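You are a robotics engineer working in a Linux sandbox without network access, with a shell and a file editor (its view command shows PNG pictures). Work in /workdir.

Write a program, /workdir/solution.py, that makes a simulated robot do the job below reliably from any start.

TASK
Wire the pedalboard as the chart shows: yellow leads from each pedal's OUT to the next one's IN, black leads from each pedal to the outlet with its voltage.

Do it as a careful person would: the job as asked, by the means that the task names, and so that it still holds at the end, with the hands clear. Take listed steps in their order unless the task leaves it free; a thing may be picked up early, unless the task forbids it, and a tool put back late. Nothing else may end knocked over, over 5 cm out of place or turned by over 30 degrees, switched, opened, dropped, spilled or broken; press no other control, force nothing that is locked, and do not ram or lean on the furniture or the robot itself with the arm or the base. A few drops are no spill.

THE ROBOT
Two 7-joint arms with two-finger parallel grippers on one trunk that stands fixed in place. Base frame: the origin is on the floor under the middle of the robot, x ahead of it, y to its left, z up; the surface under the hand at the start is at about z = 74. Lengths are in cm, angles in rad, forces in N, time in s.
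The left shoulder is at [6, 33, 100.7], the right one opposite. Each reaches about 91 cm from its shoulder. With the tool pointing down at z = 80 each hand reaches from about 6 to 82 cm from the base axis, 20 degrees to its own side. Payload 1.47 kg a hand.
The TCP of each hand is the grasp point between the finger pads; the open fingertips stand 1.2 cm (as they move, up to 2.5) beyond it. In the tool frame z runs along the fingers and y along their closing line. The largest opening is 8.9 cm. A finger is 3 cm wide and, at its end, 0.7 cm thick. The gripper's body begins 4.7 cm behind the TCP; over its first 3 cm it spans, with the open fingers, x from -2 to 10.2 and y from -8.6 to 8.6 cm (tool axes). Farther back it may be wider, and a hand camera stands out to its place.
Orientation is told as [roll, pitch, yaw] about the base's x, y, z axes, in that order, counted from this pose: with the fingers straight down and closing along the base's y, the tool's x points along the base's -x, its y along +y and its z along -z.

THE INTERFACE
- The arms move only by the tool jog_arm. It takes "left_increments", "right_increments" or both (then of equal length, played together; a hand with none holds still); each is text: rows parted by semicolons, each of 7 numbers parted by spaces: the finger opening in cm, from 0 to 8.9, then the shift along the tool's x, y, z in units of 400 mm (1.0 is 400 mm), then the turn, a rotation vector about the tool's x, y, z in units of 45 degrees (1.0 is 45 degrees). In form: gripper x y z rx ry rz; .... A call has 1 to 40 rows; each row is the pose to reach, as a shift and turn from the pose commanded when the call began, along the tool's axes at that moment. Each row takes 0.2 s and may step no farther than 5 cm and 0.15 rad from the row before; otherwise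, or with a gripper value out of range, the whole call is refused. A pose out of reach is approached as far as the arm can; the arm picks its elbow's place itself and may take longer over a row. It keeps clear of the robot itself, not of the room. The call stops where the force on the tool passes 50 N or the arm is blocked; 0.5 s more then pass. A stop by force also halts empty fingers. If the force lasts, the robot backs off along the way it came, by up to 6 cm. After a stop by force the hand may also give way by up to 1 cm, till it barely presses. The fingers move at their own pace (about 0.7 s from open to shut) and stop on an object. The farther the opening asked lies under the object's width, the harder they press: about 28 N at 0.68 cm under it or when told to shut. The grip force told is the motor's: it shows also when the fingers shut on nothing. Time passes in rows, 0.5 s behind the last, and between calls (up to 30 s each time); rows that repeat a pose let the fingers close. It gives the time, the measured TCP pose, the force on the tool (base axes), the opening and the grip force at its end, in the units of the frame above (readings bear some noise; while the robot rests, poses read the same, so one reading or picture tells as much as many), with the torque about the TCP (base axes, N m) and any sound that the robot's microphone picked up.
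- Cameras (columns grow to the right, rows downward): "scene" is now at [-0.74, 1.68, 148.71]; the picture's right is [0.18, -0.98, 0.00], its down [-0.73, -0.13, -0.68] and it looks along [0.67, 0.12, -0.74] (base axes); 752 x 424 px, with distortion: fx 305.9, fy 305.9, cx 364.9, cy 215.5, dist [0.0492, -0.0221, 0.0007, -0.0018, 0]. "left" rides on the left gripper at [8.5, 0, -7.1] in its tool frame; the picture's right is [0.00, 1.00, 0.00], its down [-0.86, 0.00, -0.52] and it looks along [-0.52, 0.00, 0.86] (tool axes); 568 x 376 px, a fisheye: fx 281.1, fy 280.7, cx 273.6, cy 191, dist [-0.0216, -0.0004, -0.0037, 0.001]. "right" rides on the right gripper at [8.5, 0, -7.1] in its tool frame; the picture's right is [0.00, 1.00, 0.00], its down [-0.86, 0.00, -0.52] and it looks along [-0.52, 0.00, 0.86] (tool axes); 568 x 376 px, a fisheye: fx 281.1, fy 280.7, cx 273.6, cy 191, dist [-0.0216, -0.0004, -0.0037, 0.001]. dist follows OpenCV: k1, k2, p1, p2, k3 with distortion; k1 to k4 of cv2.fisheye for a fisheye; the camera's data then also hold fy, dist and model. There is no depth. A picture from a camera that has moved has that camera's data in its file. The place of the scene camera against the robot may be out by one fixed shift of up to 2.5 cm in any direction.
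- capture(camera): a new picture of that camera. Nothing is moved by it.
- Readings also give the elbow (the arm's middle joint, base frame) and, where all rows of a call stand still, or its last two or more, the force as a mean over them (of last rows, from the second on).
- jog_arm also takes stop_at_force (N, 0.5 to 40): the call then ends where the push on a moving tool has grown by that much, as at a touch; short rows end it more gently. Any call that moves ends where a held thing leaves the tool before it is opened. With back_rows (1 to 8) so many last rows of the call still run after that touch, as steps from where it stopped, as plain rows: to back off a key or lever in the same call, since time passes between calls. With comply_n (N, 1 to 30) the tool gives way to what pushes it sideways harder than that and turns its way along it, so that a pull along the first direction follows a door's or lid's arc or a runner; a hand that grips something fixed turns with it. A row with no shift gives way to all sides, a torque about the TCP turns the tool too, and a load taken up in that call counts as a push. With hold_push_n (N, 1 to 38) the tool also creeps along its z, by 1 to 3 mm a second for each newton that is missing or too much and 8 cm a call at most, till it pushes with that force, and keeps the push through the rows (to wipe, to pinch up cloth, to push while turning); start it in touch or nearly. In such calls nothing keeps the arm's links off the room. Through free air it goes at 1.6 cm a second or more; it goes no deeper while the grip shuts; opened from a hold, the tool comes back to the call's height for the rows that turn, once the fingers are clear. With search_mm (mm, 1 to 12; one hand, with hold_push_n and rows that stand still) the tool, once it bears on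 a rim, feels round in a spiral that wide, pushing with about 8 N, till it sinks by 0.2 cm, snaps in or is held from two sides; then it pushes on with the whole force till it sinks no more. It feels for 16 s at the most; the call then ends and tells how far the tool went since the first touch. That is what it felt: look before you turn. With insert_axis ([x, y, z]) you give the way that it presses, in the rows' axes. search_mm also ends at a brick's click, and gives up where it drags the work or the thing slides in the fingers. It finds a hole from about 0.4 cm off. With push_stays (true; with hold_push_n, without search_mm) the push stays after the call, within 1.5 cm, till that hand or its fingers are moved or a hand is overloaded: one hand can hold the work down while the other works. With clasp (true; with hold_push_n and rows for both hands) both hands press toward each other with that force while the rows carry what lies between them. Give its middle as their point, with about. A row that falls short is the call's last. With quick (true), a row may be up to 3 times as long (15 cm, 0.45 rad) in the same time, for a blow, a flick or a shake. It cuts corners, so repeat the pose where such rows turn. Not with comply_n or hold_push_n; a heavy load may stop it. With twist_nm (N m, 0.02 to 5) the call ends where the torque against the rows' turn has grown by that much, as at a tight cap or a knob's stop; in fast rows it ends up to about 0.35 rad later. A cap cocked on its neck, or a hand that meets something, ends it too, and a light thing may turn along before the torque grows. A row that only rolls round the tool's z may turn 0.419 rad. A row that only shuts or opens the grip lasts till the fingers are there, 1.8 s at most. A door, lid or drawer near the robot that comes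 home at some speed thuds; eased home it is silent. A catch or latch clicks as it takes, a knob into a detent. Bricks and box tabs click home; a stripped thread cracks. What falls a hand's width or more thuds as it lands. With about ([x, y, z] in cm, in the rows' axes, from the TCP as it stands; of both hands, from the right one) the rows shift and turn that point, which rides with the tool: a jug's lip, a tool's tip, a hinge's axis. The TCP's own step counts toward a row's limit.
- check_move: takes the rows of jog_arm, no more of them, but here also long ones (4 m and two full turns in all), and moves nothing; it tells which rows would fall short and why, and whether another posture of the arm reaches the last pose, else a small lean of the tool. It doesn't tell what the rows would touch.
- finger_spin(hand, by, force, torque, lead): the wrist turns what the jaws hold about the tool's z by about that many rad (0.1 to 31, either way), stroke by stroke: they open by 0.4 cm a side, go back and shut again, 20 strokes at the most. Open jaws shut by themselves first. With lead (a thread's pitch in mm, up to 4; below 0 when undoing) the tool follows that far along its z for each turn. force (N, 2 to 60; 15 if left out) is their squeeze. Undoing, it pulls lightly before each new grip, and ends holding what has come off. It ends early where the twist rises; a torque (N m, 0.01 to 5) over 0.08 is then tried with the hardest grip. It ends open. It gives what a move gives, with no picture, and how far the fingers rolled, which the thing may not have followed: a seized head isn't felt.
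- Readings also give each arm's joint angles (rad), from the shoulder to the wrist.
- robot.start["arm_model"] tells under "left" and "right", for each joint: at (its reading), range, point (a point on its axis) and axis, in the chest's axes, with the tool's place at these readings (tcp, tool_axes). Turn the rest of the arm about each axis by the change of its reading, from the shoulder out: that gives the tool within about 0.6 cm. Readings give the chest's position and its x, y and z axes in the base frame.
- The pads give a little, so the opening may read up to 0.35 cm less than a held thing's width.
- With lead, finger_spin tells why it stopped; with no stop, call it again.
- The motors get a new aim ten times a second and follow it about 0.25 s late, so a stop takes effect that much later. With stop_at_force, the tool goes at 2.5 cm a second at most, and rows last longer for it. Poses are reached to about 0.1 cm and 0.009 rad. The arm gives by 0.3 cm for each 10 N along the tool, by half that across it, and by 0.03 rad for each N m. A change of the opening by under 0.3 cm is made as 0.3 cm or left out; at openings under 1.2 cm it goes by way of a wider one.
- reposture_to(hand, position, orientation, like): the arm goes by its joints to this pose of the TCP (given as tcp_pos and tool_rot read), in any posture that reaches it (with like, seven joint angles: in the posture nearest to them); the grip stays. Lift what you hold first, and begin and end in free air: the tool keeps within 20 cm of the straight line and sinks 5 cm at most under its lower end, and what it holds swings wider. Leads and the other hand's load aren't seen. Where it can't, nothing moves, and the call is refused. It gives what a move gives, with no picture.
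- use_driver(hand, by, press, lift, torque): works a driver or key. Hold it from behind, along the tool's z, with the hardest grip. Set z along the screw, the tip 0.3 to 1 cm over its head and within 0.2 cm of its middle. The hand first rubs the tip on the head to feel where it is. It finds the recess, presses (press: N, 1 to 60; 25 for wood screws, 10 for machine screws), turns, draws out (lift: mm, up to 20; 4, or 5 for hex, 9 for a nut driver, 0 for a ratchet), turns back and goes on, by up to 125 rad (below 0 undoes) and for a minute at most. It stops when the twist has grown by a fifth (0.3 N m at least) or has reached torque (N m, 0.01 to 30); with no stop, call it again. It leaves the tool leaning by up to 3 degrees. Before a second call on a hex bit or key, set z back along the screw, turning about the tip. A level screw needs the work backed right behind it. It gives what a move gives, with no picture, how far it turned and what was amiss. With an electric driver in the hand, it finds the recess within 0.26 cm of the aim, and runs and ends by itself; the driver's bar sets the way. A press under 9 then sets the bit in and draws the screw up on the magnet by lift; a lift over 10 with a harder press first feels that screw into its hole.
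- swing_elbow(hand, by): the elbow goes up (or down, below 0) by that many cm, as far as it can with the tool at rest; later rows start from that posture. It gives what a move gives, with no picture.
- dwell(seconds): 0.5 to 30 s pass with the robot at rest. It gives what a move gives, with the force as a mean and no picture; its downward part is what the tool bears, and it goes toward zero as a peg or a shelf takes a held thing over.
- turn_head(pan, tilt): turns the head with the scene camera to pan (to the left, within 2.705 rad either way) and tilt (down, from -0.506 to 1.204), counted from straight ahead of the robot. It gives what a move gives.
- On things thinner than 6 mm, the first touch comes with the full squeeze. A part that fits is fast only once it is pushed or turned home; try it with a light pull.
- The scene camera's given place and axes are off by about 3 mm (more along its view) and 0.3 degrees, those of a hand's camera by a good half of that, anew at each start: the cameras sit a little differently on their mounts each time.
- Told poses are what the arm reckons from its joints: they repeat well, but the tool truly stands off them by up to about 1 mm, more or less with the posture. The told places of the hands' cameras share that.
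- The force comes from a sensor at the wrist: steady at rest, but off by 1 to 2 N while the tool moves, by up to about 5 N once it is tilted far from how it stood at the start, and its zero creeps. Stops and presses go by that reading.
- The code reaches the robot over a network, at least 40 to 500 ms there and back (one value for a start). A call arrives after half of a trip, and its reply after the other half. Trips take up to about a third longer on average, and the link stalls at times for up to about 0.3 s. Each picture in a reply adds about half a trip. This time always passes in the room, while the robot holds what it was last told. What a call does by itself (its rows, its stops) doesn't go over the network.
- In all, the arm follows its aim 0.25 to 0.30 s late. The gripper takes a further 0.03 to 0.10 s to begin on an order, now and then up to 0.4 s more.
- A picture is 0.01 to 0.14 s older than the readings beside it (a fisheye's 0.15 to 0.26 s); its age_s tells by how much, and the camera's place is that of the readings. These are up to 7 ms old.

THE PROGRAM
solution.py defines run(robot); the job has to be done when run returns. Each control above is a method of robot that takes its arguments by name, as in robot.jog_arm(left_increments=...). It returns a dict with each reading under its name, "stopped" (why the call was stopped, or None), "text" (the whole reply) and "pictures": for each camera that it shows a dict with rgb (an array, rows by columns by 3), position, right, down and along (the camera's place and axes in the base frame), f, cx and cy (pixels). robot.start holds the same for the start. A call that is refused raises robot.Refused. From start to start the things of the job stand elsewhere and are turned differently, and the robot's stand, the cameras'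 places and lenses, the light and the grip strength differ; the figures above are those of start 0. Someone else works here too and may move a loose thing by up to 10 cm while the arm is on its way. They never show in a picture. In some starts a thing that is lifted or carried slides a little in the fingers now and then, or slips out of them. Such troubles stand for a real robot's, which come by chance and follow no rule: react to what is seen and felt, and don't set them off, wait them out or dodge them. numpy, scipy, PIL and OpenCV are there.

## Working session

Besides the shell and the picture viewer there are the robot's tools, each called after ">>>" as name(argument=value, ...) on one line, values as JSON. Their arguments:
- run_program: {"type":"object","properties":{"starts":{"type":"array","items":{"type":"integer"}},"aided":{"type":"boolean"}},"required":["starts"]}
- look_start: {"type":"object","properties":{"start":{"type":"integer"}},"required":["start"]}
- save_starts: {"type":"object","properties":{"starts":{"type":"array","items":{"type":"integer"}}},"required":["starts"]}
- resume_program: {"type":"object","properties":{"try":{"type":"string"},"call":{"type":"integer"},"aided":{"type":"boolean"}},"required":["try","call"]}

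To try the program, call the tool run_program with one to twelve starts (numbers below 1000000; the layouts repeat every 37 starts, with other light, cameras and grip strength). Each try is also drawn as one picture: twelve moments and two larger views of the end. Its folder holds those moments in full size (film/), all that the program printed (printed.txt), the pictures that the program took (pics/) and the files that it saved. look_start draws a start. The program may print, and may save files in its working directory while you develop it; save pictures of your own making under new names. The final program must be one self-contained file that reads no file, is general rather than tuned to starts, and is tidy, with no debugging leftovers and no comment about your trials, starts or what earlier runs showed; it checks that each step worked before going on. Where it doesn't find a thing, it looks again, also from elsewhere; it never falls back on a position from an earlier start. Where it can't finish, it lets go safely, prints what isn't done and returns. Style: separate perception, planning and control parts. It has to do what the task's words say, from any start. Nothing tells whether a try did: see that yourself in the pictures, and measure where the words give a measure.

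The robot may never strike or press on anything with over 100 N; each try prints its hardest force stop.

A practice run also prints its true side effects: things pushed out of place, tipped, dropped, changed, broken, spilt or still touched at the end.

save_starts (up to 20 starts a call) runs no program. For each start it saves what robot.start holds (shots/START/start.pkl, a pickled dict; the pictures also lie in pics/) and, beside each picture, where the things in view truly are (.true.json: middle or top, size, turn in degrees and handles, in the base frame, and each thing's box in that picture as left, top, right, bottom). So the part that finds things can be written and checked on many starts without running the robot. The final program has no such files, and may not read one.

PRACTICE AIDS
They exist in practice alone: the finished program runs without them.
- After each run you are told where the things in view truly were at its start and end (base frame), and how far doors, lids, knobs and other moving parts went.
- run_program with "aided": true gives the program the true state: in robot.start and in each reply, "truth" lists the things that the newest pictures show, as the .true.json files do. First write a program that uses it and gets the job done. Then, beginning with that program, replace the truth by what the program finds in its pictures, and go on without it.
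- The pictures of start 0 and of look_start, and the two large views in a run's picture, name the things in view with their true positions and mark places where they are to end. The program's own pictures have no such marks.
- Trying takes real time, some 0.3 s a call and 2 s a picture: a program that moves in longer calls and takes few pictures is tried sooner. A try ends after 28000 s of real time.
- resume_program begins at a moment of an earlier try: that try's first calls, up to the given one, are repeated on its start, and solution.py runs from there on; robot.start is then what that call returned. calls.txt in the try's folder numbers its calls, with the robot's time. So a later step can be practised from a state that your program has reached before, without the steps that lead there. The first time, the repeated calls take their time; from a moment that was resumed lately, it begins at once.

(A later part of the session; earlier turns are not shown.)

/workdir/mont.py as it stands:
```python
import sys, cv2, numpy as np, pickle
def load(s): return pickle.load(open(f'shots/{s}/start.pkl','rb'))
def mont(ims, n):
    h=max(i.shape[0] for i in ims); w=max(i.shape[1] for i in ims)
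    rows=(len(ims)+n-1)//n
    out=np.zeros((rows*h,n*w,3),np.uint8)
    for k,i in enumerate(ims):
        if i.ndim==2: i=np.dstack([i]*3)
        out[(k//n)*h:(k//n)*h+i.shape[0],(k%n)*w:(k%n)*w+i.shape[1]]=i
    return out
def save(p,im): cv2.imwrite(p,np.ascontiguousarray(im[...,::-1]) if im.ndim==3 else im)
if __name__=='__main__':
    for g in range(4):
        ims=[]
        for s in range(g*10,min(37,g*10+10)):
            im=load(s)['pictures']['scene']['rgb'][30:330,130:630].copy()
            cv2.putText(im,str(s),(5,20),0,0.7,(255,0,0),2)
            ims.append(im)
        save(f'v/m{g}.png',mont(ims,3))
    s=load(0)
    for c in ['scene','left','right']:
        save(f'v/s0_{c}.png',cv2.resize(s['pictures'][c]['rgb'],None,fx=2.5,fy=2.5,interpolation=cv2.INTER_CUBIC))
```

```bash
cd /workdir; cat src/10_view.py src/20_table.py
```

```text
# ------------------------------------------------------------------ perception


def box_corners(xs, ys, zs):
    return np.array(list(itertools.product(xs, ys, zs)), float)


def box_edges(corners, count=12):
    """Points on all lines between the corners, as a fisheye bends them."""
    share = np.linspace(0, 1, count)[:, None]
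    return np.concatenate([a + share * (b - a) for a, b in itertools.combinations(corners, 2)])


class View:
    """One picture of a hand camera, with the hand's pose when it was taken."""

    def __init__(self, picture, tcp, axes, gap):
        self.rgb = np.asarray(picture['rgb'], np.float32)
        self.tcp, self.axes, self.gap = tcp, axes, gap
        self.position = np.array(picture['position'], float)
        u, _, vt = np.linalg.svd(np.array([picture['right'], picture['down'], picture['along']], float).T)
        self.rotation = u @ vt
        self.focal = np.array([picture['f'], picture.get('fy', picture['f'])])
        self.centre = np.array([picture['cx'], picture['cy']])
        self.dist = np.array(picture['dist'], float)

    def _lens(self, theta):
        k, t2 = self.dist, theta * theta
        return 1 + t2 * (k[0] + t2 * (k[1] + t2 * (k[2] + t2 * k[3])))

    def project(self, points):
        q = (points - self.position) @ self.rotation
        off = np.hypot(q[..., 0], q[..., 1]) + 1e-9
        theta = np.minimum(np.arctan2(off, q[..., 2]), 1.5)
        return q[..., :2] * (theta * self._lens(theta) / off)[..., None] * self.focal + self.centre

    def rays(self, pixels):
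        m = (pixels - self.centre) / self.focal
        off = np.hypot(m[..., 0], m[..., 1]) + 1e-9
        theta = off
        for _ in range(5):
            theta = off / self._lens(theta)
        return np.concatenate([m * (np.sin(theta) / off)[..., None], np.cos(theta)[..., None]], -1) @ self.rotation.T

    def flatten(self, points, z):
        """Where these points seem to lie on the level plane at z."""
        way = points - self.position
        return self.position + way * ((z - self.position[2]) / way[..., 2])[..., None]

    def sample(self, points, image=None):
        pixels = self.project(points).astype(np.float32)
        return cv2.remap(self.rgb if image is None else image, pixels[..., 0], pixels[..., 1], cv2.INTER_LINEAR)

    def open_pixels(self):
        """The part of the picture inside the lens's circle that the gripper leaves free."""
        rows, columns = np.indices(self.rgb.shape[:2])
        free = (np.hypot(columns - self.centre[0], rows - self.centre[1]) < 1.0 * self.focal[0]).astype(np.uint8)
        half = self.gap / 2
        tip = FINGER_REACH - 1.3 * (max(self.gap - 3.0, 0.0) / (WIDE - 3.0)) ** 2
        parts = [box_corners((-2, 2.8), (-6, 6), (-7, -4.7))]
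        for side in (-1, 1):
            parts.append(box_corners((-PAD_HALF, PAD_HALF), (side * half, side * (half + 1.3)), (tip - 4.2, tip)))
            parts.append(np.concatenate([
                box_corners((-1.3, 1.3), (side * half, side * (half + 1.9)), (tip - 3.9,)),
                box_corners((-1.3, 1.3), (side * half * 0.5, side * (half * 0.8 + 4.8)), (tip - 6.3, -6))]))
        for corners in parts:
            pixels = self.project(self.tcp + box_edges(corners, 4) @ self.axes.T)
            cv2.fillConvexPoly(free, cv2.convexHull(np.round(pixels).astype(np.int32)), 0)
        return cv2.erode(free, np.ones((11, 11), np.uint8), borderValue=0).astype(np.float32)


def level_grid(x0, x1, y0, y1, z, scale):
    xs, ys = np.arange(x0, x1, 1 / scale), np.arange(y0, y1, 1 / scale)
    return np.stack(np.broadcast_arrays(xs[:, None], ys[None, :], z), -1)


def spot_board(views):
    """The board's rough pose from the colours of the pedals' tops, or None."""
    scale = 2
    grid = level_grid(35, 105, -50, 70, TABLE_Z + PEDAL_RISE, scale)
    cases = np.zeros((len(PEDALS), *grid.shape[:2]), np.float32)
    for view in views:
        hue, saturation, value = cv2.split(cv2.cvtColor(view.sample(grid) / 255, cv2.COLOR_RGB2HSV))
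        for case, pedal, spread, least in zip(cases, PEDALS, (12, 30, 18, 25), (0.62, 0.35, 0.62, 0.35)):
            case[(abs((hue - pedal[3] + 180) % 360 - 180) < spread) & (saturation > least) & (value > 0.12)] = 1
    cases = [cv2.blur(case, (9 * scale + 1, 12 * scale + 1)) for case in cases]
    best, board = 1.2, None
    for heading in np.radians(np.arange(-30, 31, 1.5)):
        total = 0
        for case, pedal in zip(cases, PEDALS):
            dx, dy, _ = Board(0, 0, heading).point(5.5, pedal[2]) * scale
            total = total + cv2.warpAffine(case, np.float32([[1, 0, -dy], [0, 1, -dx]]), case.shape[::-1])
        total = cv2.GaussianBlur(total, (0, 0), 1.5)
        cell = np.unravel_index(total.argmax(), total.shape)
        if total[cell] > best:
            best, board = total[cell], Board(*grid[cell][:2], heading)
    return board


def find_holes(view, board, taken, radius):
    """The pixels of the pedals' empty sockets that lie within radius of where they are expected."""
    scale = 20
    steps = np.arange(-(radius + 1) * scale, (radius + 1) * scale + 1) / scale
    off = np.hypot(*np.meshgrid(steps, steps))
    ring = np.hypot(*np.meshgrid(*[np.arange(-16, 17) / scale] * 2))
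    inner, outer = ring < 0.3, (ring > 0.5) & (ring < 0.8)
    kernel = outer / outer.sum() - inner / inner.sum()
    free = view.open_pixels()
    holes = []
    for name, v in SOCKETS.items():
        way = board.socket(name) - view.position
        distance = np.linalg.norm(way)
        if name.startswith('POWER') or name in taken or way @ ahead(board.heading) < 0.4 * distance or distance > 34:
            continue
        face = board.point(0.0, v - steps[None, :], SOCKET_RISE - steps[:, None])
        if view.sample(face, free)[off < 1].min() < 1:
            continue
        patch = view.sample(face)
        colour = np.median(patch[off < 1], 0)
        darkness = cv2.filter2D(patch[..., colour.argmax()] / max(colour.max(), 1), -1, kernel) * (off < radius)
        row, column = np.unravel_index(darkness.argmax(), darkness.shape)
        if darkness.max() > 0.25:
            near = np.hypot(*np.meshgrid(steps - steps[column], steps - steps[row])) < 0.4
            weight = np.maximum(darkness - 0.7 * darkness.max(), 0) * near
            holes.append((v, view.project(np.tensordot(weight, face, 2) / weight.sum())))
    return holes


def measure_board(view, board, taken=()):
    """The board's pose as this camera sees its sockets, or None."""
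    rise = SOCKET_RISE
    for radius in (1.4, 0.6):
        holes = find_holes(view, board, taken, radius)
        if len(holes) < 3:
            return None
        places, pixels = (np.array(part) for part in zip(*holes))
        guess = board

        def misses(q):
            seen = view.project(Board(*q[:3]).point(0.0, places, q[3])) - pixels
            return np.r_[seen.ravel(), (q[3] - SOCKET_RISE) * 0.3, (q[2] - guess.heading) * 2]

        fit = least_squares(misses, [board.x, board.y, board.heading, rise], loss='cauchy', f_scale=0.5,
                            x_scale=[1, 1, 0.05, 1])
        board, rise = Board(*fit.x[:3]), fit.x[3]
    good = np.linalg.norm(fit.fun[:-2].reshape(-1, 2), axis=1) < 1.0
    if good.sum() < 3 or np.ptp(places[good]) < 9 or abs(rise - SOCKET_RISE) > 0.9:
        return None
    return board


def disc(radius):
    size = 2 * int(round(radius)) + 1
    return cv2.getStructuringElement(cv2.MORPH_ELLIPSE, (size, size))


def ramp(value, low, high):
    return np.clip((value - low) / (high - low), 0, 1)


def masked_blur(image, mask, sigma):
    """The image smoothed over the masked pixels alone, and carried on into the gaps between them."""
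    total, weight = 0.0, 1e-12
    for scale, share in ((1, 1.0), (4, 0.02), (16, 1e-4)):
        small = [cv2.resize(layer, None, fx=1 / (2 * scale), fy=1 / (2 * scale), interpolation=cv2.INTER_AREA)
                 for layer in (image * mask, mask)]
        blurred = [cv2.resize(cv2.GaussianBlur(layer, (0, 0), sigma / 2), image.shape[::-1]) for layer in small]
        total, weight = total + share * blurred[0], weight + share * blurred[1]
    return total / weight


class TableMap:
    """What one view shows of the leads, laid flat at the height of a lying plug."""
    SCALE = 8
    Z = TABLE_Z + 0.55

    def __init__(self, view, board):
        self.view, self.board = view, board
        span = min(1.4 * (view.position[2] - TABLE_Z), 42)
        self.grid = level_grid(*(view.position[:2, None] + [-span, span]).ravel(), self.Z, self.SCALE)
        self.origin = self.grid[0, 0]
        self.rgb = view.sample(self.grid)
        self.seen = (view.sample(self.grid, view.open_pixels()) > 0.99) & ~self._behind_board()
        self._classify()

    def cells(self, points):
        return (points[..., :2] - self.origin[:2]) * self.SCALE

    def read(self, layer, points, outside=0.0):
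        cells = np.moveaxis(self.cells(points), -1, 0)
        return ndimage.map_coordinates(layer, cells, np.float32, order=1, cval=outside)

    def colour(self, kind):
        return self.yellow if kind is PATCH else self.black

    def _behind_board(self):
        corners = box_corners((-0.5, BOARD_DEPTH), (-BOARD_HALF - 0.1, BOARD_HALF + 0.1), (1.4, 3.0))
        cases = box_corners((-0.1, BOARD_DEPTH), (-BOARD_HALF + 1.2, BOARD_HALF - 1.2), (PEDAL_RISE + 0.2,))
        flat = self.view.flatten(self.board.point(*np.r_[corners, cases].T), self.Z)
        hidden = np.zeros(self.grid.shape[:2], np.uint8)
        cv2.fillConvexPoly(hidden, cv2.convexHull(np.round(self.cells(flat)[:, ::-1]).astype(np.int32)), 1)
        return hidden > 0

    def _find_top(self, blank):
        """The table top: the hull of the large blank patches."""
        count, labels, stats, _ = cv2.connectedComponentsWithStats(blank.astype(np.uint8))
        large = np.flatnonzero(stats[1:, cv2.CC_STAT_AREA] > 60 * self.SCALE ** 2) + 1
        top = np.zeros(blank.shape, np.uint8)
        if len(large):
            cv2.fillConvexPoly(top, cv2.convexHull(cv2.findNonZero(np.isin(labels, large).astype(np.uint8))), 1)
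        return top > 0

    def _classify(self):
        """Split the picture into table top, yellow, black and bare metal, each from 0 to 1."""
        red, green, blue = cv2.split(cv2.GaussianBlur(self.rgb, (0, 0), 0.6))
        u, v = self.board.local(self.grid)
        tint = cv2.GaussianBlur((blue - red) / (blue + red + 20), (0, 0), 1.2)
        sure = self.seen & (u > -22) & (abs(v) < 42)
        usual_tint, usual_blue = (np.median(layer[sure if sure.sum() > 500 else self.seen]) for layer in (tint, blue))
        blank = self.seen & (tint > 0.35 * usual_tint) & (blue > 0.35 * usual_blue)
        blank = cv2.morphologyEx(blank.astype(np.uint8), cv2.MORPH_OPEN, disc(3))
        self.top = self._find_top(blank)
        inner = (cv2.erode(blank, disc(2)) * self.top).astype(np.float32)
        light, warmth = (masked_blur(layer, inner, self.SCALE) + 1e-3 for layer in (green, red / (blue + 5)))

        on, bright = self.seen & self.top, green / light
        self.yellow = ramp(((red + green) / 2 - blue) / light, 0.0, 0.5) * on
        plain = ramp(self.yellow, 0.5, 0.1) * on
        grey = ramp(red / (blue + 5) / warmth, 1.1, 1.3) * plain
        self.black = ramp(bright, 0.78, 0.52) * plain
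        self.metal = np.maximum(grey * ramp(bright, 0.62, 0.88), ramp(bright, 1.15, 1.35) * plain)
        self.pin = np.maximum(self.metal, 0.8 * np.maximum(grey, self.black))
        self.thing = np.maximum(self.yellow, np.maximum(self.black, self.metal))

    def _plug_score(self, kind, shoulders, headings):
        """How well a plug of this kind fits at each of these places, at most 1."""
        way, side = ahead(headings), ahead(headings + np.pi / 2)

        def mean(layer, alongs, acrosses):
            spots = np.array(list(itertools.product(alongs, acrosses)))
            points = shoulders[..., None, :] + spots[:, :1] * way[..., None, :] + spots[:, 1:] * side[..., None, :]
            return self.read(layer, points).mean(-1)

        colour, body = self.colour(kind), (-0.45, -1.0, -1.6, -2.2)
        barrel = mean(colour, body, (-kind.radius + 0.2, 0, kind.radius - 0.2))
        beside = mean(colour, body, (-kind.radius - 0.3, kind.radius + 0.3))
        shine, pins = (self.pin, np.linspace(0.5, 2.7, 5)) if kind is PATCH else (self.metal, (0.3, 0.5, 0.7))
        pin = mean(shine, pins, (-0.1, 0.1)) - 0.5 * mean(shine, pins, (-0.7, 0.7))
        boot = mean(self.black, (-3.1, -3.4), (-0.08, 0.08)) - 0.6 * mean(self.black, (-3.3, -3.6), (-0.7, 0.7))
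        front = mean(colour, (0.6, 0.85), (-0.45, 0, 0.45))
        fit = 0.3 * barrel - 0.2 * beside + 0.45 * np.minimum(pin / 0.65, 1) + 0.25 * boot - 0.15 * front
        return fit - 1.5 * np.maximum(0.75 - barrel, 0) - np.maximum(0.2 - pin, 0)

    def plugs(self, kind):
        """The loose plugs of this kind."""
        kernel = disc(0.75 * kind.radius * self.SCALE).astype(np.float32)
        thick = cv2.filter2D(self.colour(kind), -1, kernel / kernel.sum()) > 0.7
        middles = self.grid[::2, ::2][thick[::2, ::2]]
        if not len(middles):
            return []
        headings = np.radians(np.arange(0, 360, 10.0))
        shoulders = middles[:, None] + ahead(headings) * BARREL / 2
        scores = self._plug_score(kind, shoulders, np.broadcast_to(headings, shoulders.shape[:2]))
        turns, scores = scores.argmax(1), scores.max(1)
        found = []
        while scores.max() > 0.35:
            best = scores.argmax()
            plug = self._refine(kind, shoulders[best, turns[best]], headings[turns[best]])
            scores[np.linalg.norm(middles - middles[best], axis=1) < 1.0] = 0
            if plug.score > 0.5 and not any(plug.overlaps(other) for other in found):
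                found.append(plug)
        return found

    def _refine(self, kind, shoulder, heading):
        middle = shoulder - ahead(heading) * BARREL / 2
        moves = box_corners(*[np.arange(-2, 3)] * 3)
        for step in (0.16, 0.07):
            middles = middle + moves * [step, step, 0]
            headings = heading + moves[:, 2] * step / 2
            scores = self._plug_score(kind, middles + ahead(headings) * BARREL / 2, headings)
            weight = np.exp((scores - scores.max()) / 0.012)
            middle, heading = weight @ middles / weight.sum(), weight @ headings / weight.sum()
        middle = self.view.flatten(middle, TABLE_Z + kind.radius)
        return Plug(kind, middle + ahead(heading) * BARREL / 2, wrap(heading), scores.max(),
                    np.linalg.norm(middle - self.view.position))

    def crowding(self, centre, heading, inner, outer, shift):
        """The share of the strips beside this line, where the fingers land and close, that is not bare table."""
        acrosses = np.r_[np.linspace(inner, outer + shift, 7), -np.linspace(inner, outer - shift, 7)]
        spots = np.array(list(itertools.product(np.linspace(-PAD_HALF, PAD_HALF, 17), acrosses)))
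        points = centre + spots[:, :1] * ahead(heading) + spots[:, 1:] * ahead(heading + np.pi / 2)
        return np.mean(self.read(self.thing, points) > 0.55)

    def room(self):
        """For each cell, how far it is from the nearest lead and from the table's edge."""
        leads = cv2.morphologyEx((np.maximum(self.yellow, self.black) > 0.55).astype(np.uint8), cv2.MORPH_OPEN, disc(1))
        top = np.pad(self.top.astype(np.uint8), 1)
        return (cv2.distanceTransform(1 - leads, cv2.DIST_L2, 3) / self.SCALE,
                cv2.distanceTransform(top, cv2.DIST_L2, 3)[1:-1, 1:-1] / self.SCALE)

    def follow(self, kind, start, heading, plugs=()):
        """Follow a cord from start, by a beam search for a smooth path along its colour.

        Gives the path as far as the cord shows, and for each of the plugs the cost and the path of reaching it.
        """
        step, turns = 0.5, np.linspace(-0.45, 0.45, 11)
        evidence = np.maximum(self.colour(kind), 0.6 * (self.yellow if kind is POWER else self.black))
        misfit = np.where(self.seen & self.top, 1 - np.minimum(cv2.blur(evidence, (2, 2), anchor=(0, 0)) / 0.75, 1), 0.45)
        shifts = np.linspace(-0.4, 0.4, 5)
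        paths = (self.view.flatten(start, self.Z) + shifts[:, None] * ahead(heading + np.pi / 2))[:, None]
        headings, bends, costs = np.full(5, float(heading)), np.zeros(5), shifts ** 2
        shown, gain, reached = paths[2], 0.0, [(np.inf, None)] * len(plugs)
        for count in range(1, int(1.25 * kind.cord / step)):
            parents, bend = np.repeat(np.arange(len(costs)), len(turns)), np.tile(turns, len(costs))
            way = headings[parents] + bend
            ends = paths[parents, -1] + step * ahead(way)
            cost = costs[parents] + self.read(misfit, ends, 0.45) + 2.0 * bend ** 2 + 2.0 * (bend - bends[parents]) ** 2
            order = np.argsort(cost)
            keys = np.round(np.c_[ends[order, :2] / 0.25, way[order] / 0.15]) @ [1e7, 1e3, 1]
            kept = order[np.sort(np.unique(keys, return_index=True)[1])[:900]]
            paths = np.concatenate([paths[parents[kept]], ends[kept, None]], 1)
            headings, bends, costs = way[kept], bend[kept], cost[kept]
            if 0.35 * count - costs[0] > gain and count * step < 1.1 * kind.cord:
                shown, gain = paths[0], 0.35 * count - costs[0]
            for k, plug in enumerate(plugs):
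                miss = np.linalg.norm(paths[:, -1, :2] - plug.tail[:2], axis=1)
                total = (costs + (miss / 0.6) ** 2 + (wrap(headings - plug.heading) / 0.6) ** 2
                         + ((count * step - kind.cord) / 3.5) ** 2)
                if total.min() < reached[k][0]:
                    reached[k] = total.min(), paths[total.argmin()]
        return shown, reached
```

```bash
cd /workdir; cat src/25_hand.py src/30_plan.py; cat dev/util.py; ls runs
```

```text
@dataclass
class Held:
    """A plug in the fingers: where its shoulder sits in the tool frame, and the tilt that keeps it level."""
    kind: Kind
    shoulder: np.ndarray
    tilt: float

    @property
    def way(self):
        return np.array([np.cos(self.tilt), 0.0, np.sin(self.tilt)])

    def pose_for(self, shoulder, heading):
        """The TCP pose that puts the plug's shoulder there."""
        pose = Pose(shoulder, heading, self.tilt)
        return pose.moved(-pose.axes @ self.shoulder)


def measure_held(view, held):
    """How far ahead of and beside its expected place the held plug shows, or None if it doesn't."""
    kind, scale = held.kind, 25
    steps = np.arange(-1.6, kind.pin + 1.8, 1 / scale)
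    along, across = np.meshgrid(steps, np.arange(-1.6, 1.6, 1 / scale), indexing='ij')
    plane = held.shoulder + along[..., None] * held.way + across[..., None] * [0, 1, 0]
    red, green, blue = cv2.split(cv2.GaussianBlur(view.sample(view.tcp + plane @ view.axes.T), (0, 0), 1.0))
    tint = (blue - red) / (blue + red + 20)
    table_tint, light = (max(np.percentile(layer[along > 0.5], 60), 0.02) for layer in (tint, green))
    solid = np.maximum(ramp(tint / table_tint, 0.75, 0.35), ramp(green / light, 0.6, 0.4)).astype(np.float32)

    sight = (view.position - view.tcp) @ view.axes - held.shoulder
    slant = sight @ held.way / np.linalg.norm(np.cross(sight, held.way))
    pin = np.hypot(np.maximum(along - kind.pin + kind.pin_radius, 0), across) < kind.pin_radius
    shape = pin | (np.hypot(np.maximum(along, 0) / slant, across) < kind.radius)
    depth = ndimage.distance_transform_edt(shape) - ndimage.distance_transform_edt(~shape)
    rim = (abs(depth) < 0.22 * scale) & (along > -0.2)
    inside, outside = rim & shape, rim & ~shape
    kernel = (inside / inside.sum() - outside / outside.sum()).astype(np.float32)
    match = cv2.matchTemplate(solid, kernel[scale:-scale, scale // 2:-(scale // 2)], cv2.TM_CCORR)
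    row, column = ndimage.center_of_mass(np.maximum(match - 0.92 * match.max(), 1e-9))
    beside = (column - scale // 2) / scale

    strip = np.log(blue[:, abs(across[0] - beside) < 0.13].mean(1) + 0.15 * light)
    root = (row - scale) / scale - kind.pin_radius * slant
    edge = ndimage.gaussian_filter1d(strip, 0.08 * scale, order=1) * scale * (abs(steps - root) < 0.55)
    if match.max() < 0.25 or edge.max() < 1.2:
        return None
    return np.average(steps, weights=np.maximum(edge - 0.6 * edge.max(), 0)) + kind.pin_radius * slant, beside


def shows_seated(view, board, socket, kind):
    """Whether this view from above shows a barrel standing out of the socket."""
    u, v = np.meshgrid(np.linspace(-2.3, -1.5, 5), SOCKETS[socket] + np.linspace(-0.3, 0.3, 5))
    red, green, blue = np.median(view.sample(board.point(u, v, SOCKET_RISE)).reshape(-1, 3), 0)
    if kind is PATCH:
        return blue < 0.6 * green
    u, v = np.meshgrid(np.linspace(-6, -2, 9), SOCKETS[socket] + np.linspace(-4, 4, 17))
    return green < 0.62 * np.percentile(view.sample(board.point(u, v))[..., 1], 70) and blue > 0.6 * green
# -------------------------------------------------------------------- planning

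CARRY_RISE, HOVER_RISE, TRAVEL_RISE = 8.5, 9.5, 19.0
LEAST_MARGIN, CROWDED = 1.5, 0.03


def reach_margin(shoulder, pose):
    """How far the wrist is inside the shell that the arm reaches."""
    fingers = pose.axes[:, 2]
    way = shoulder - (pose.at - 24.7 * fingers)
    span = np.hypot(np.linalg.norm(np.cross(way, fingers)) - 7.6, way @ fingers)
    return min(64.9 - span, span - 12.0)


def reach_cost(shoulder, *poses):
    margin = min(reach_margin(shoulder, pose) for pose in poses)
    return np.inf if margin < LEAST_MARGIN else 0.3 * ramp(margin, 5.0, LEAST_MARGIN)


def within_reach(shoulder, pose):
    """The nearest pose at this height that the arm reaches with ease."""
    outward = ahead(bearing(pose.at - shoulder))
    for shift in sorted(np.arange(-40, 20.0), key=abs):
        if reach_margin(shoulder, pose.moved(shift * outward)) > 2.5:
            return pose.moved(shift * outward)
    return pose


def unwound(shoulder, at, heading):
    """This heading, with the whole turns that keep the wrist within its range."""
    azimuth = bearing(at - shoulder)
    return azimuth + wrap(heading - azimuth)


def hits_board(pose, opening, board, taken):
    """Whether the gripper at this pose would touch the board, a pedal or a seated plug."""
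    half = opening / 2
    outline = [(1.6, half + 0.7, 2.5), (1.6, half + 1.2, 1.8), (1.6, half + 1.3, 0.0), (1.6, half + 1.9, -1.4),
               (1.5, 4.6, -2.6), (1.5, 5.8, -3.8)]
    parts = [box_corners((-x, 0, x), np.linspace(-y, y, 7), (z,)) for x, y, z in outline]
    parts.append(box_corners(np.linspace(-3.0, 10.2, 8), np.linspace(-7, 7, 9), (-4.7,)))
    points = pose.at + np.concatenate(parts) @ pose.axes.T
    (u, v), rise, spare = board.local(points), points[:, 2] - TABLE_Z, 0.5
    over = board.distance(points) < spare + 0.3
    hit = (over & (rise < PEDAL_RISE + spare)) | (over & (u > 2.0) & (rise < KNOB_RISE + spare))
    for socket in taken:
        hit |= (u > -BARREL - BOOT - spare) & (u < 0) & (abs(v - SOCKETS[socket]) < 1.1) & (rise < SOCKET_RISE + 1.1)
    return hit.any()


@dataclass
class Grasp:
    """One way to take a plug; direct if the same hand also reaches the socket."""
    hand: str
    plug: Plug
    socket: str
    pose: Pose
    opening: float
    crowding: float
    direct: bool
    cost: float


def hold_for(kind, tilt, back, aside):
    """The hold with the fingertips just off the table and the pads' middle so far back from the shoulder."""
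    lift = 0.06 + 1.2 * np.sin(tilt)
    held = Held(kind, np.array([0.0, aside, FINGER_REACH - (kind.radius - lift) / np.cos(tilt)]), tilt)
    held.shoulder = held.shoulder + back * held.way
    return held


def plan_grasp(table, plug, socket, arm, taken):
    """This arm's best way to take the plug for that socket, or None."""
    board, kind, grasps = table.board, plug.kind, []
    heading = unwound(arm.shoulder, plug.middle, plug.heading)
    for tilt, back, (slack, shift) in itertools.product((0.1, 0.25), (2.05, 2.4),
                                                        ((1.2, 0.0), (0.8, 0.0), (1.0, 0.2), (1.0, -0.2))):
        held, opening = hold_for(kind, tilt, back, arm.camera_bias), 2 * kind.radius + slack
        aside = shift * ahead(heading + np.pi / 2)
        pose = held.pose_for(plug.shoulder + aside, heading)
        cost = reach_cost(arm.shoulder, pose)
        if np.isinf(cost) or hits_board(pose, opening, board, taken):
            continue
        onward = reach_cost(arm.shoulder, held.pose_for(board.socket(socket), board.heading))
        crowding = table.crowding(plug.along(-back), heading, kind.radius + 0.4, opening / 2 + 0.85, shift)
        cost += min(onward, 2.5) + 12 * crowding + 2 * tilt + 0.3 * back - 0.2 * slack + 0.2 * abs(shift) - 0.575
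        grasps.append(Grasp(arm.hand, plug, socket, pose, opening, crowding, np.isfinite(onward), cost))
    return min(grasps, key=lambda grasp: grasp.cost, default=None)


def find_twin(table, plug, plugs):
    """The other plug of a loose lead: the one its cord runs to, else the one that lies beside it."""
    others = [other for other in plugs if other is not plug]
    _, reached = table.follow(plug.kind, plug.tail, plug.heading + np.pi, others)
    costs = [min(cost, 9 + 2 * abs(np.linalg.norm(other.middle - plug.middle) - 4.0)
                 + 2 * abs((other.middle - plug.middle) @ ahead(plug.heading))
                 + 4 * abs(wrap(other.heading - plug.heading)))
             for other, (cost, _) in zip(others, reached)]
    return others[np.argmin(costs)] if min(costs, default=np.inf) < 16 else None


def may_be_hooked(table, plug, twin):
    """Whether the lead's loop may lie round one of the board's front feet."""
    strands = []
    for end in filter(None, (plug, twin)):
        path, _ = table.follow(end.kind, end.tail, end.heading + np.pi)
        path = np.r_[[end.middle], path[:int(end.kind.cord)]]
        if table.board.distance(path).min() > 2.5:
            return False
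        unseen = max(end.kind.cord / 2 - 0.5 * (len(path) - 2), 0)
        strands.append(np.r_[path, [path[-1] + unseen * ahead(bearing(path[-1] - path[max(-6, -len(path))]))]])
    outline = np.concatenate([strands[0], strands[-1][::-1]])[:, :2].astype(np.float32)
    feet = table.board.point(FOOT[0], np.array([-FOOT[1], FOOT[1]]))
    return any(cv2.pointPolygonTest(outline, tuple(foot[:2]), True) > (-0.5 if twin else -5.0) for foot in feet)


def open_ground(table, points):
    """How well a plug could be taken at each of these places: 0 at best, else below."""
    from_leads, from_edge = (table.read(layer, points) for layer in table.room)
    from_board = table.board.distance(points)
    return (np.minimum(from_leads - 3.5, 0) + np.minimum(from_board - 10, 0) * 0.6
            + np.minimum(from_edge - 6, 0) * ramp(from_board, 5, 7))


def spots_before(board):
    return board.point(*box_corners(np.arange(-26, -7.0), np.arange(-42, 43.0), (0,))[:, :2].T)


def plan_set_down(table, near, shoulders, tether=None):
    """A bare spot near this one within reach of all these shoulders, and within a tether (point, length)."""
    spots = spots_before(table.board)
    score = open_ground(table, spots) + 0.5 * open_ground(table, spots + 2.5 * ahead(table.board.heading))
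    score -= 0.05 * np.linalg.norm((spots - near)[:, :2], axis=1)
    for shoulder in shoulders:
        distance = np.linalg.norm((spots - shoulder)[:, :2], axis=1)
        score -= np.maximum(distance - 65, 0) + np.maximum(30 - distance, 0)
    if tether:
        score -= 2 * np.maximum(np.linalg.norm(spots - tether[0], axis=1) - tether[1], 0)
    return spots[score.argmax()]


@dataclass
class Tug:
    """Where to pinch a cord and where to take it, so that its plug trails onto bare table."""
    hand: str
    pinch: Pose
    goal: Pose
    cost: float


def plan_tug(table, kind, path, unseen, anchored, arm, taken):
    """This arm's best tug on a cord that runs along path and so much farther to its plug, or None."""
    board, spots, tugs = table.board, spots_before(table.board), []
    distance = np.linalg.norm((spots - arm.shoulder)[:, :2], axis=1)
    spots = spots[(distance > 30) & (distance < 68)]
    from_edge = table.room[1]
    for k in range(len(path) - 3, 16 if anchored else 2, -2):
        leash = 0.5 * (len(path) - 1 - k) + unseen + BOOT + BARREL / 2
        point = table.view.flatten(path[k], TABLE_Z + kind.cord_radius)
        heading = bearing(path[k + 2] - path[k - 2])
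        crowding = table.crowding(point, heading, kind.cord_radius + 0.45, 1.7, 0.0)
        at = np.r_[point[:2], TABLE_Z + FINGER_REACH]
        pinches = [Pose(at, unwound(arm.shoulder, at, heading + turn)) for turn in (0, np.pi)]
        pinches = [(pose, turn) for pose, turn in zip(pinches, (0, np.pi))
                   if np.isfinite(reach_cost(arm.shoulder, pose)) and not hits_board(pose, 2.0, board, taken)]
        if not pinches or leash < 4.2 or table.read(from_edge, point[None])[0] < 0.8 or not len(spots):
            continue
        end = path[-1] + (unseen + BOOT + BARREL / 2) * ahead(bearing(path[-1] - path[-4]))
        source = path[-1] if unseen else end
        apart = np.linalg.norm((source - spots)[:, :2], axis=1)
        drawn = apart - (leash - (unseen + BOOT + BARREL / 2 if unseen else 0))
        score = open_ground(table, spots + leash * ahead(bearing(source - spots))) + 0.3 * open_ground(table, spots)
        score -= np.maximum(4 - drawn, 0) + 0.03 * apart
        if anchored:
            score -= 3 * np.maximum(np.linalg.norm(spots - path[0], axis=1) - (0.5 * k - 3), 0)
        spot, (pinch, turn) = spots[score.argmax()], pinches[0]
        facing = pinch.heading + wrap(bearing(source - spot) + turn - pinch.heading)
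        azimuth = bearing(spot - arm.shoulder)
        goal = Pose(spot + FINGER_REACH * UP, np.clip(facing, azimuth - 3.0, azimuth + 3.0))
        if not hits_board(goal, 2.0, board, taken):
            tugs.append(Tug(arm.hand, pinch, goal, 30 * crowding + 0.1 * leash - score.max()))
    return min(tugs, key=lambda tug: tug.cost, default=None)
import sys,pickle,glob,json,time,types
sys.path.insert(0,'/workdir')
from mont import mont,save
for f in sorted(glob.glob('/workdir/src/*.py')): exec(compile(open(f).read(),f,'exec'))
np.set_printoptions(precision=2,suppress=True,linewidth=200)
def mkview(p):
    st=p['state']; h=p['cam']
    return View(p,np.array(st[h+'_tcp_pos']),tool_axes(st[h+'_tool_rot']),st[h+'_finger_gap'])
def shots(d): return pickle.load(open(f'/workdir/runs/{d}/shots.pkl','rb'))
def truth(s):
    th={}
    for c in ['scene','left','right']:
        for t in json.load(open(f'/workdir/shots/{s%37}/pics/000_{c}.true.json'))['things']: th[(t['name'],tuple(t['centre']))]=t
    return list(th.values())
def show(m,layers=False):
    im=m.rgb.copy(); im[~m.seen]*=0.4
    if layers: im=np.dstack([np.maximum(m.yellow,m.metal),np.maximum(np.maximum(m.yellow,m.metal),0.15*m.top),np.maximum(m.black,m.metal)])*255
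    return np.ascontiguousarray(im.astype(np.uint8))
def pt(m,p): return tuple(int(round(v)) for v in m.cells(np.asarray(p))[::-1])
def drawplug(im,m,p,col=(255,0,0)):
    s=ahead(p.heading+np.pi/2)*(p.kind.radius+0.3)
    cv2.polylines(im,[np.array([pt(m,q) for q in (p.along(-2.6)+s,p.shoulder+s,p.along(p.kind.pin+0.5),p.shoulder-s,p.along(-2.6)-s)])],True,col,1)
def up(im): return np.ascontiguousarray(im[::-1,::-1])
def shot(d,i): return mkview(pickle.load(open(f'/workdir/runs/{d}/shot{i:03d}.pkl','rb')))
def nshots(d): return len(glob.glob(f'/workdir/runs/{d}/shot[0-9]*.pkl'))
def allshots(d): return [shot(d,i) for i in range(nshots(d))]
def tilt_of(v): return np.arcsin(v.axes[2,0])
003_start0
004_start0
005_start0
006_start0
006_start1
006_start10
006_start11
006_start2
006_start3
006_start4
006_start5
006_start6
006_start7
006_start8
006_start9
007_start0
008_start1
008_start12
008_start13
008_start14
008_start15
008_start16
008_start17
008_start18
009_start1
010_start1
011_start12
011_start13
011_start16
011_start17
011_start21
011_start24
011_start26
011_start33
012_start0
012_start1
012_start13
012_start26
```

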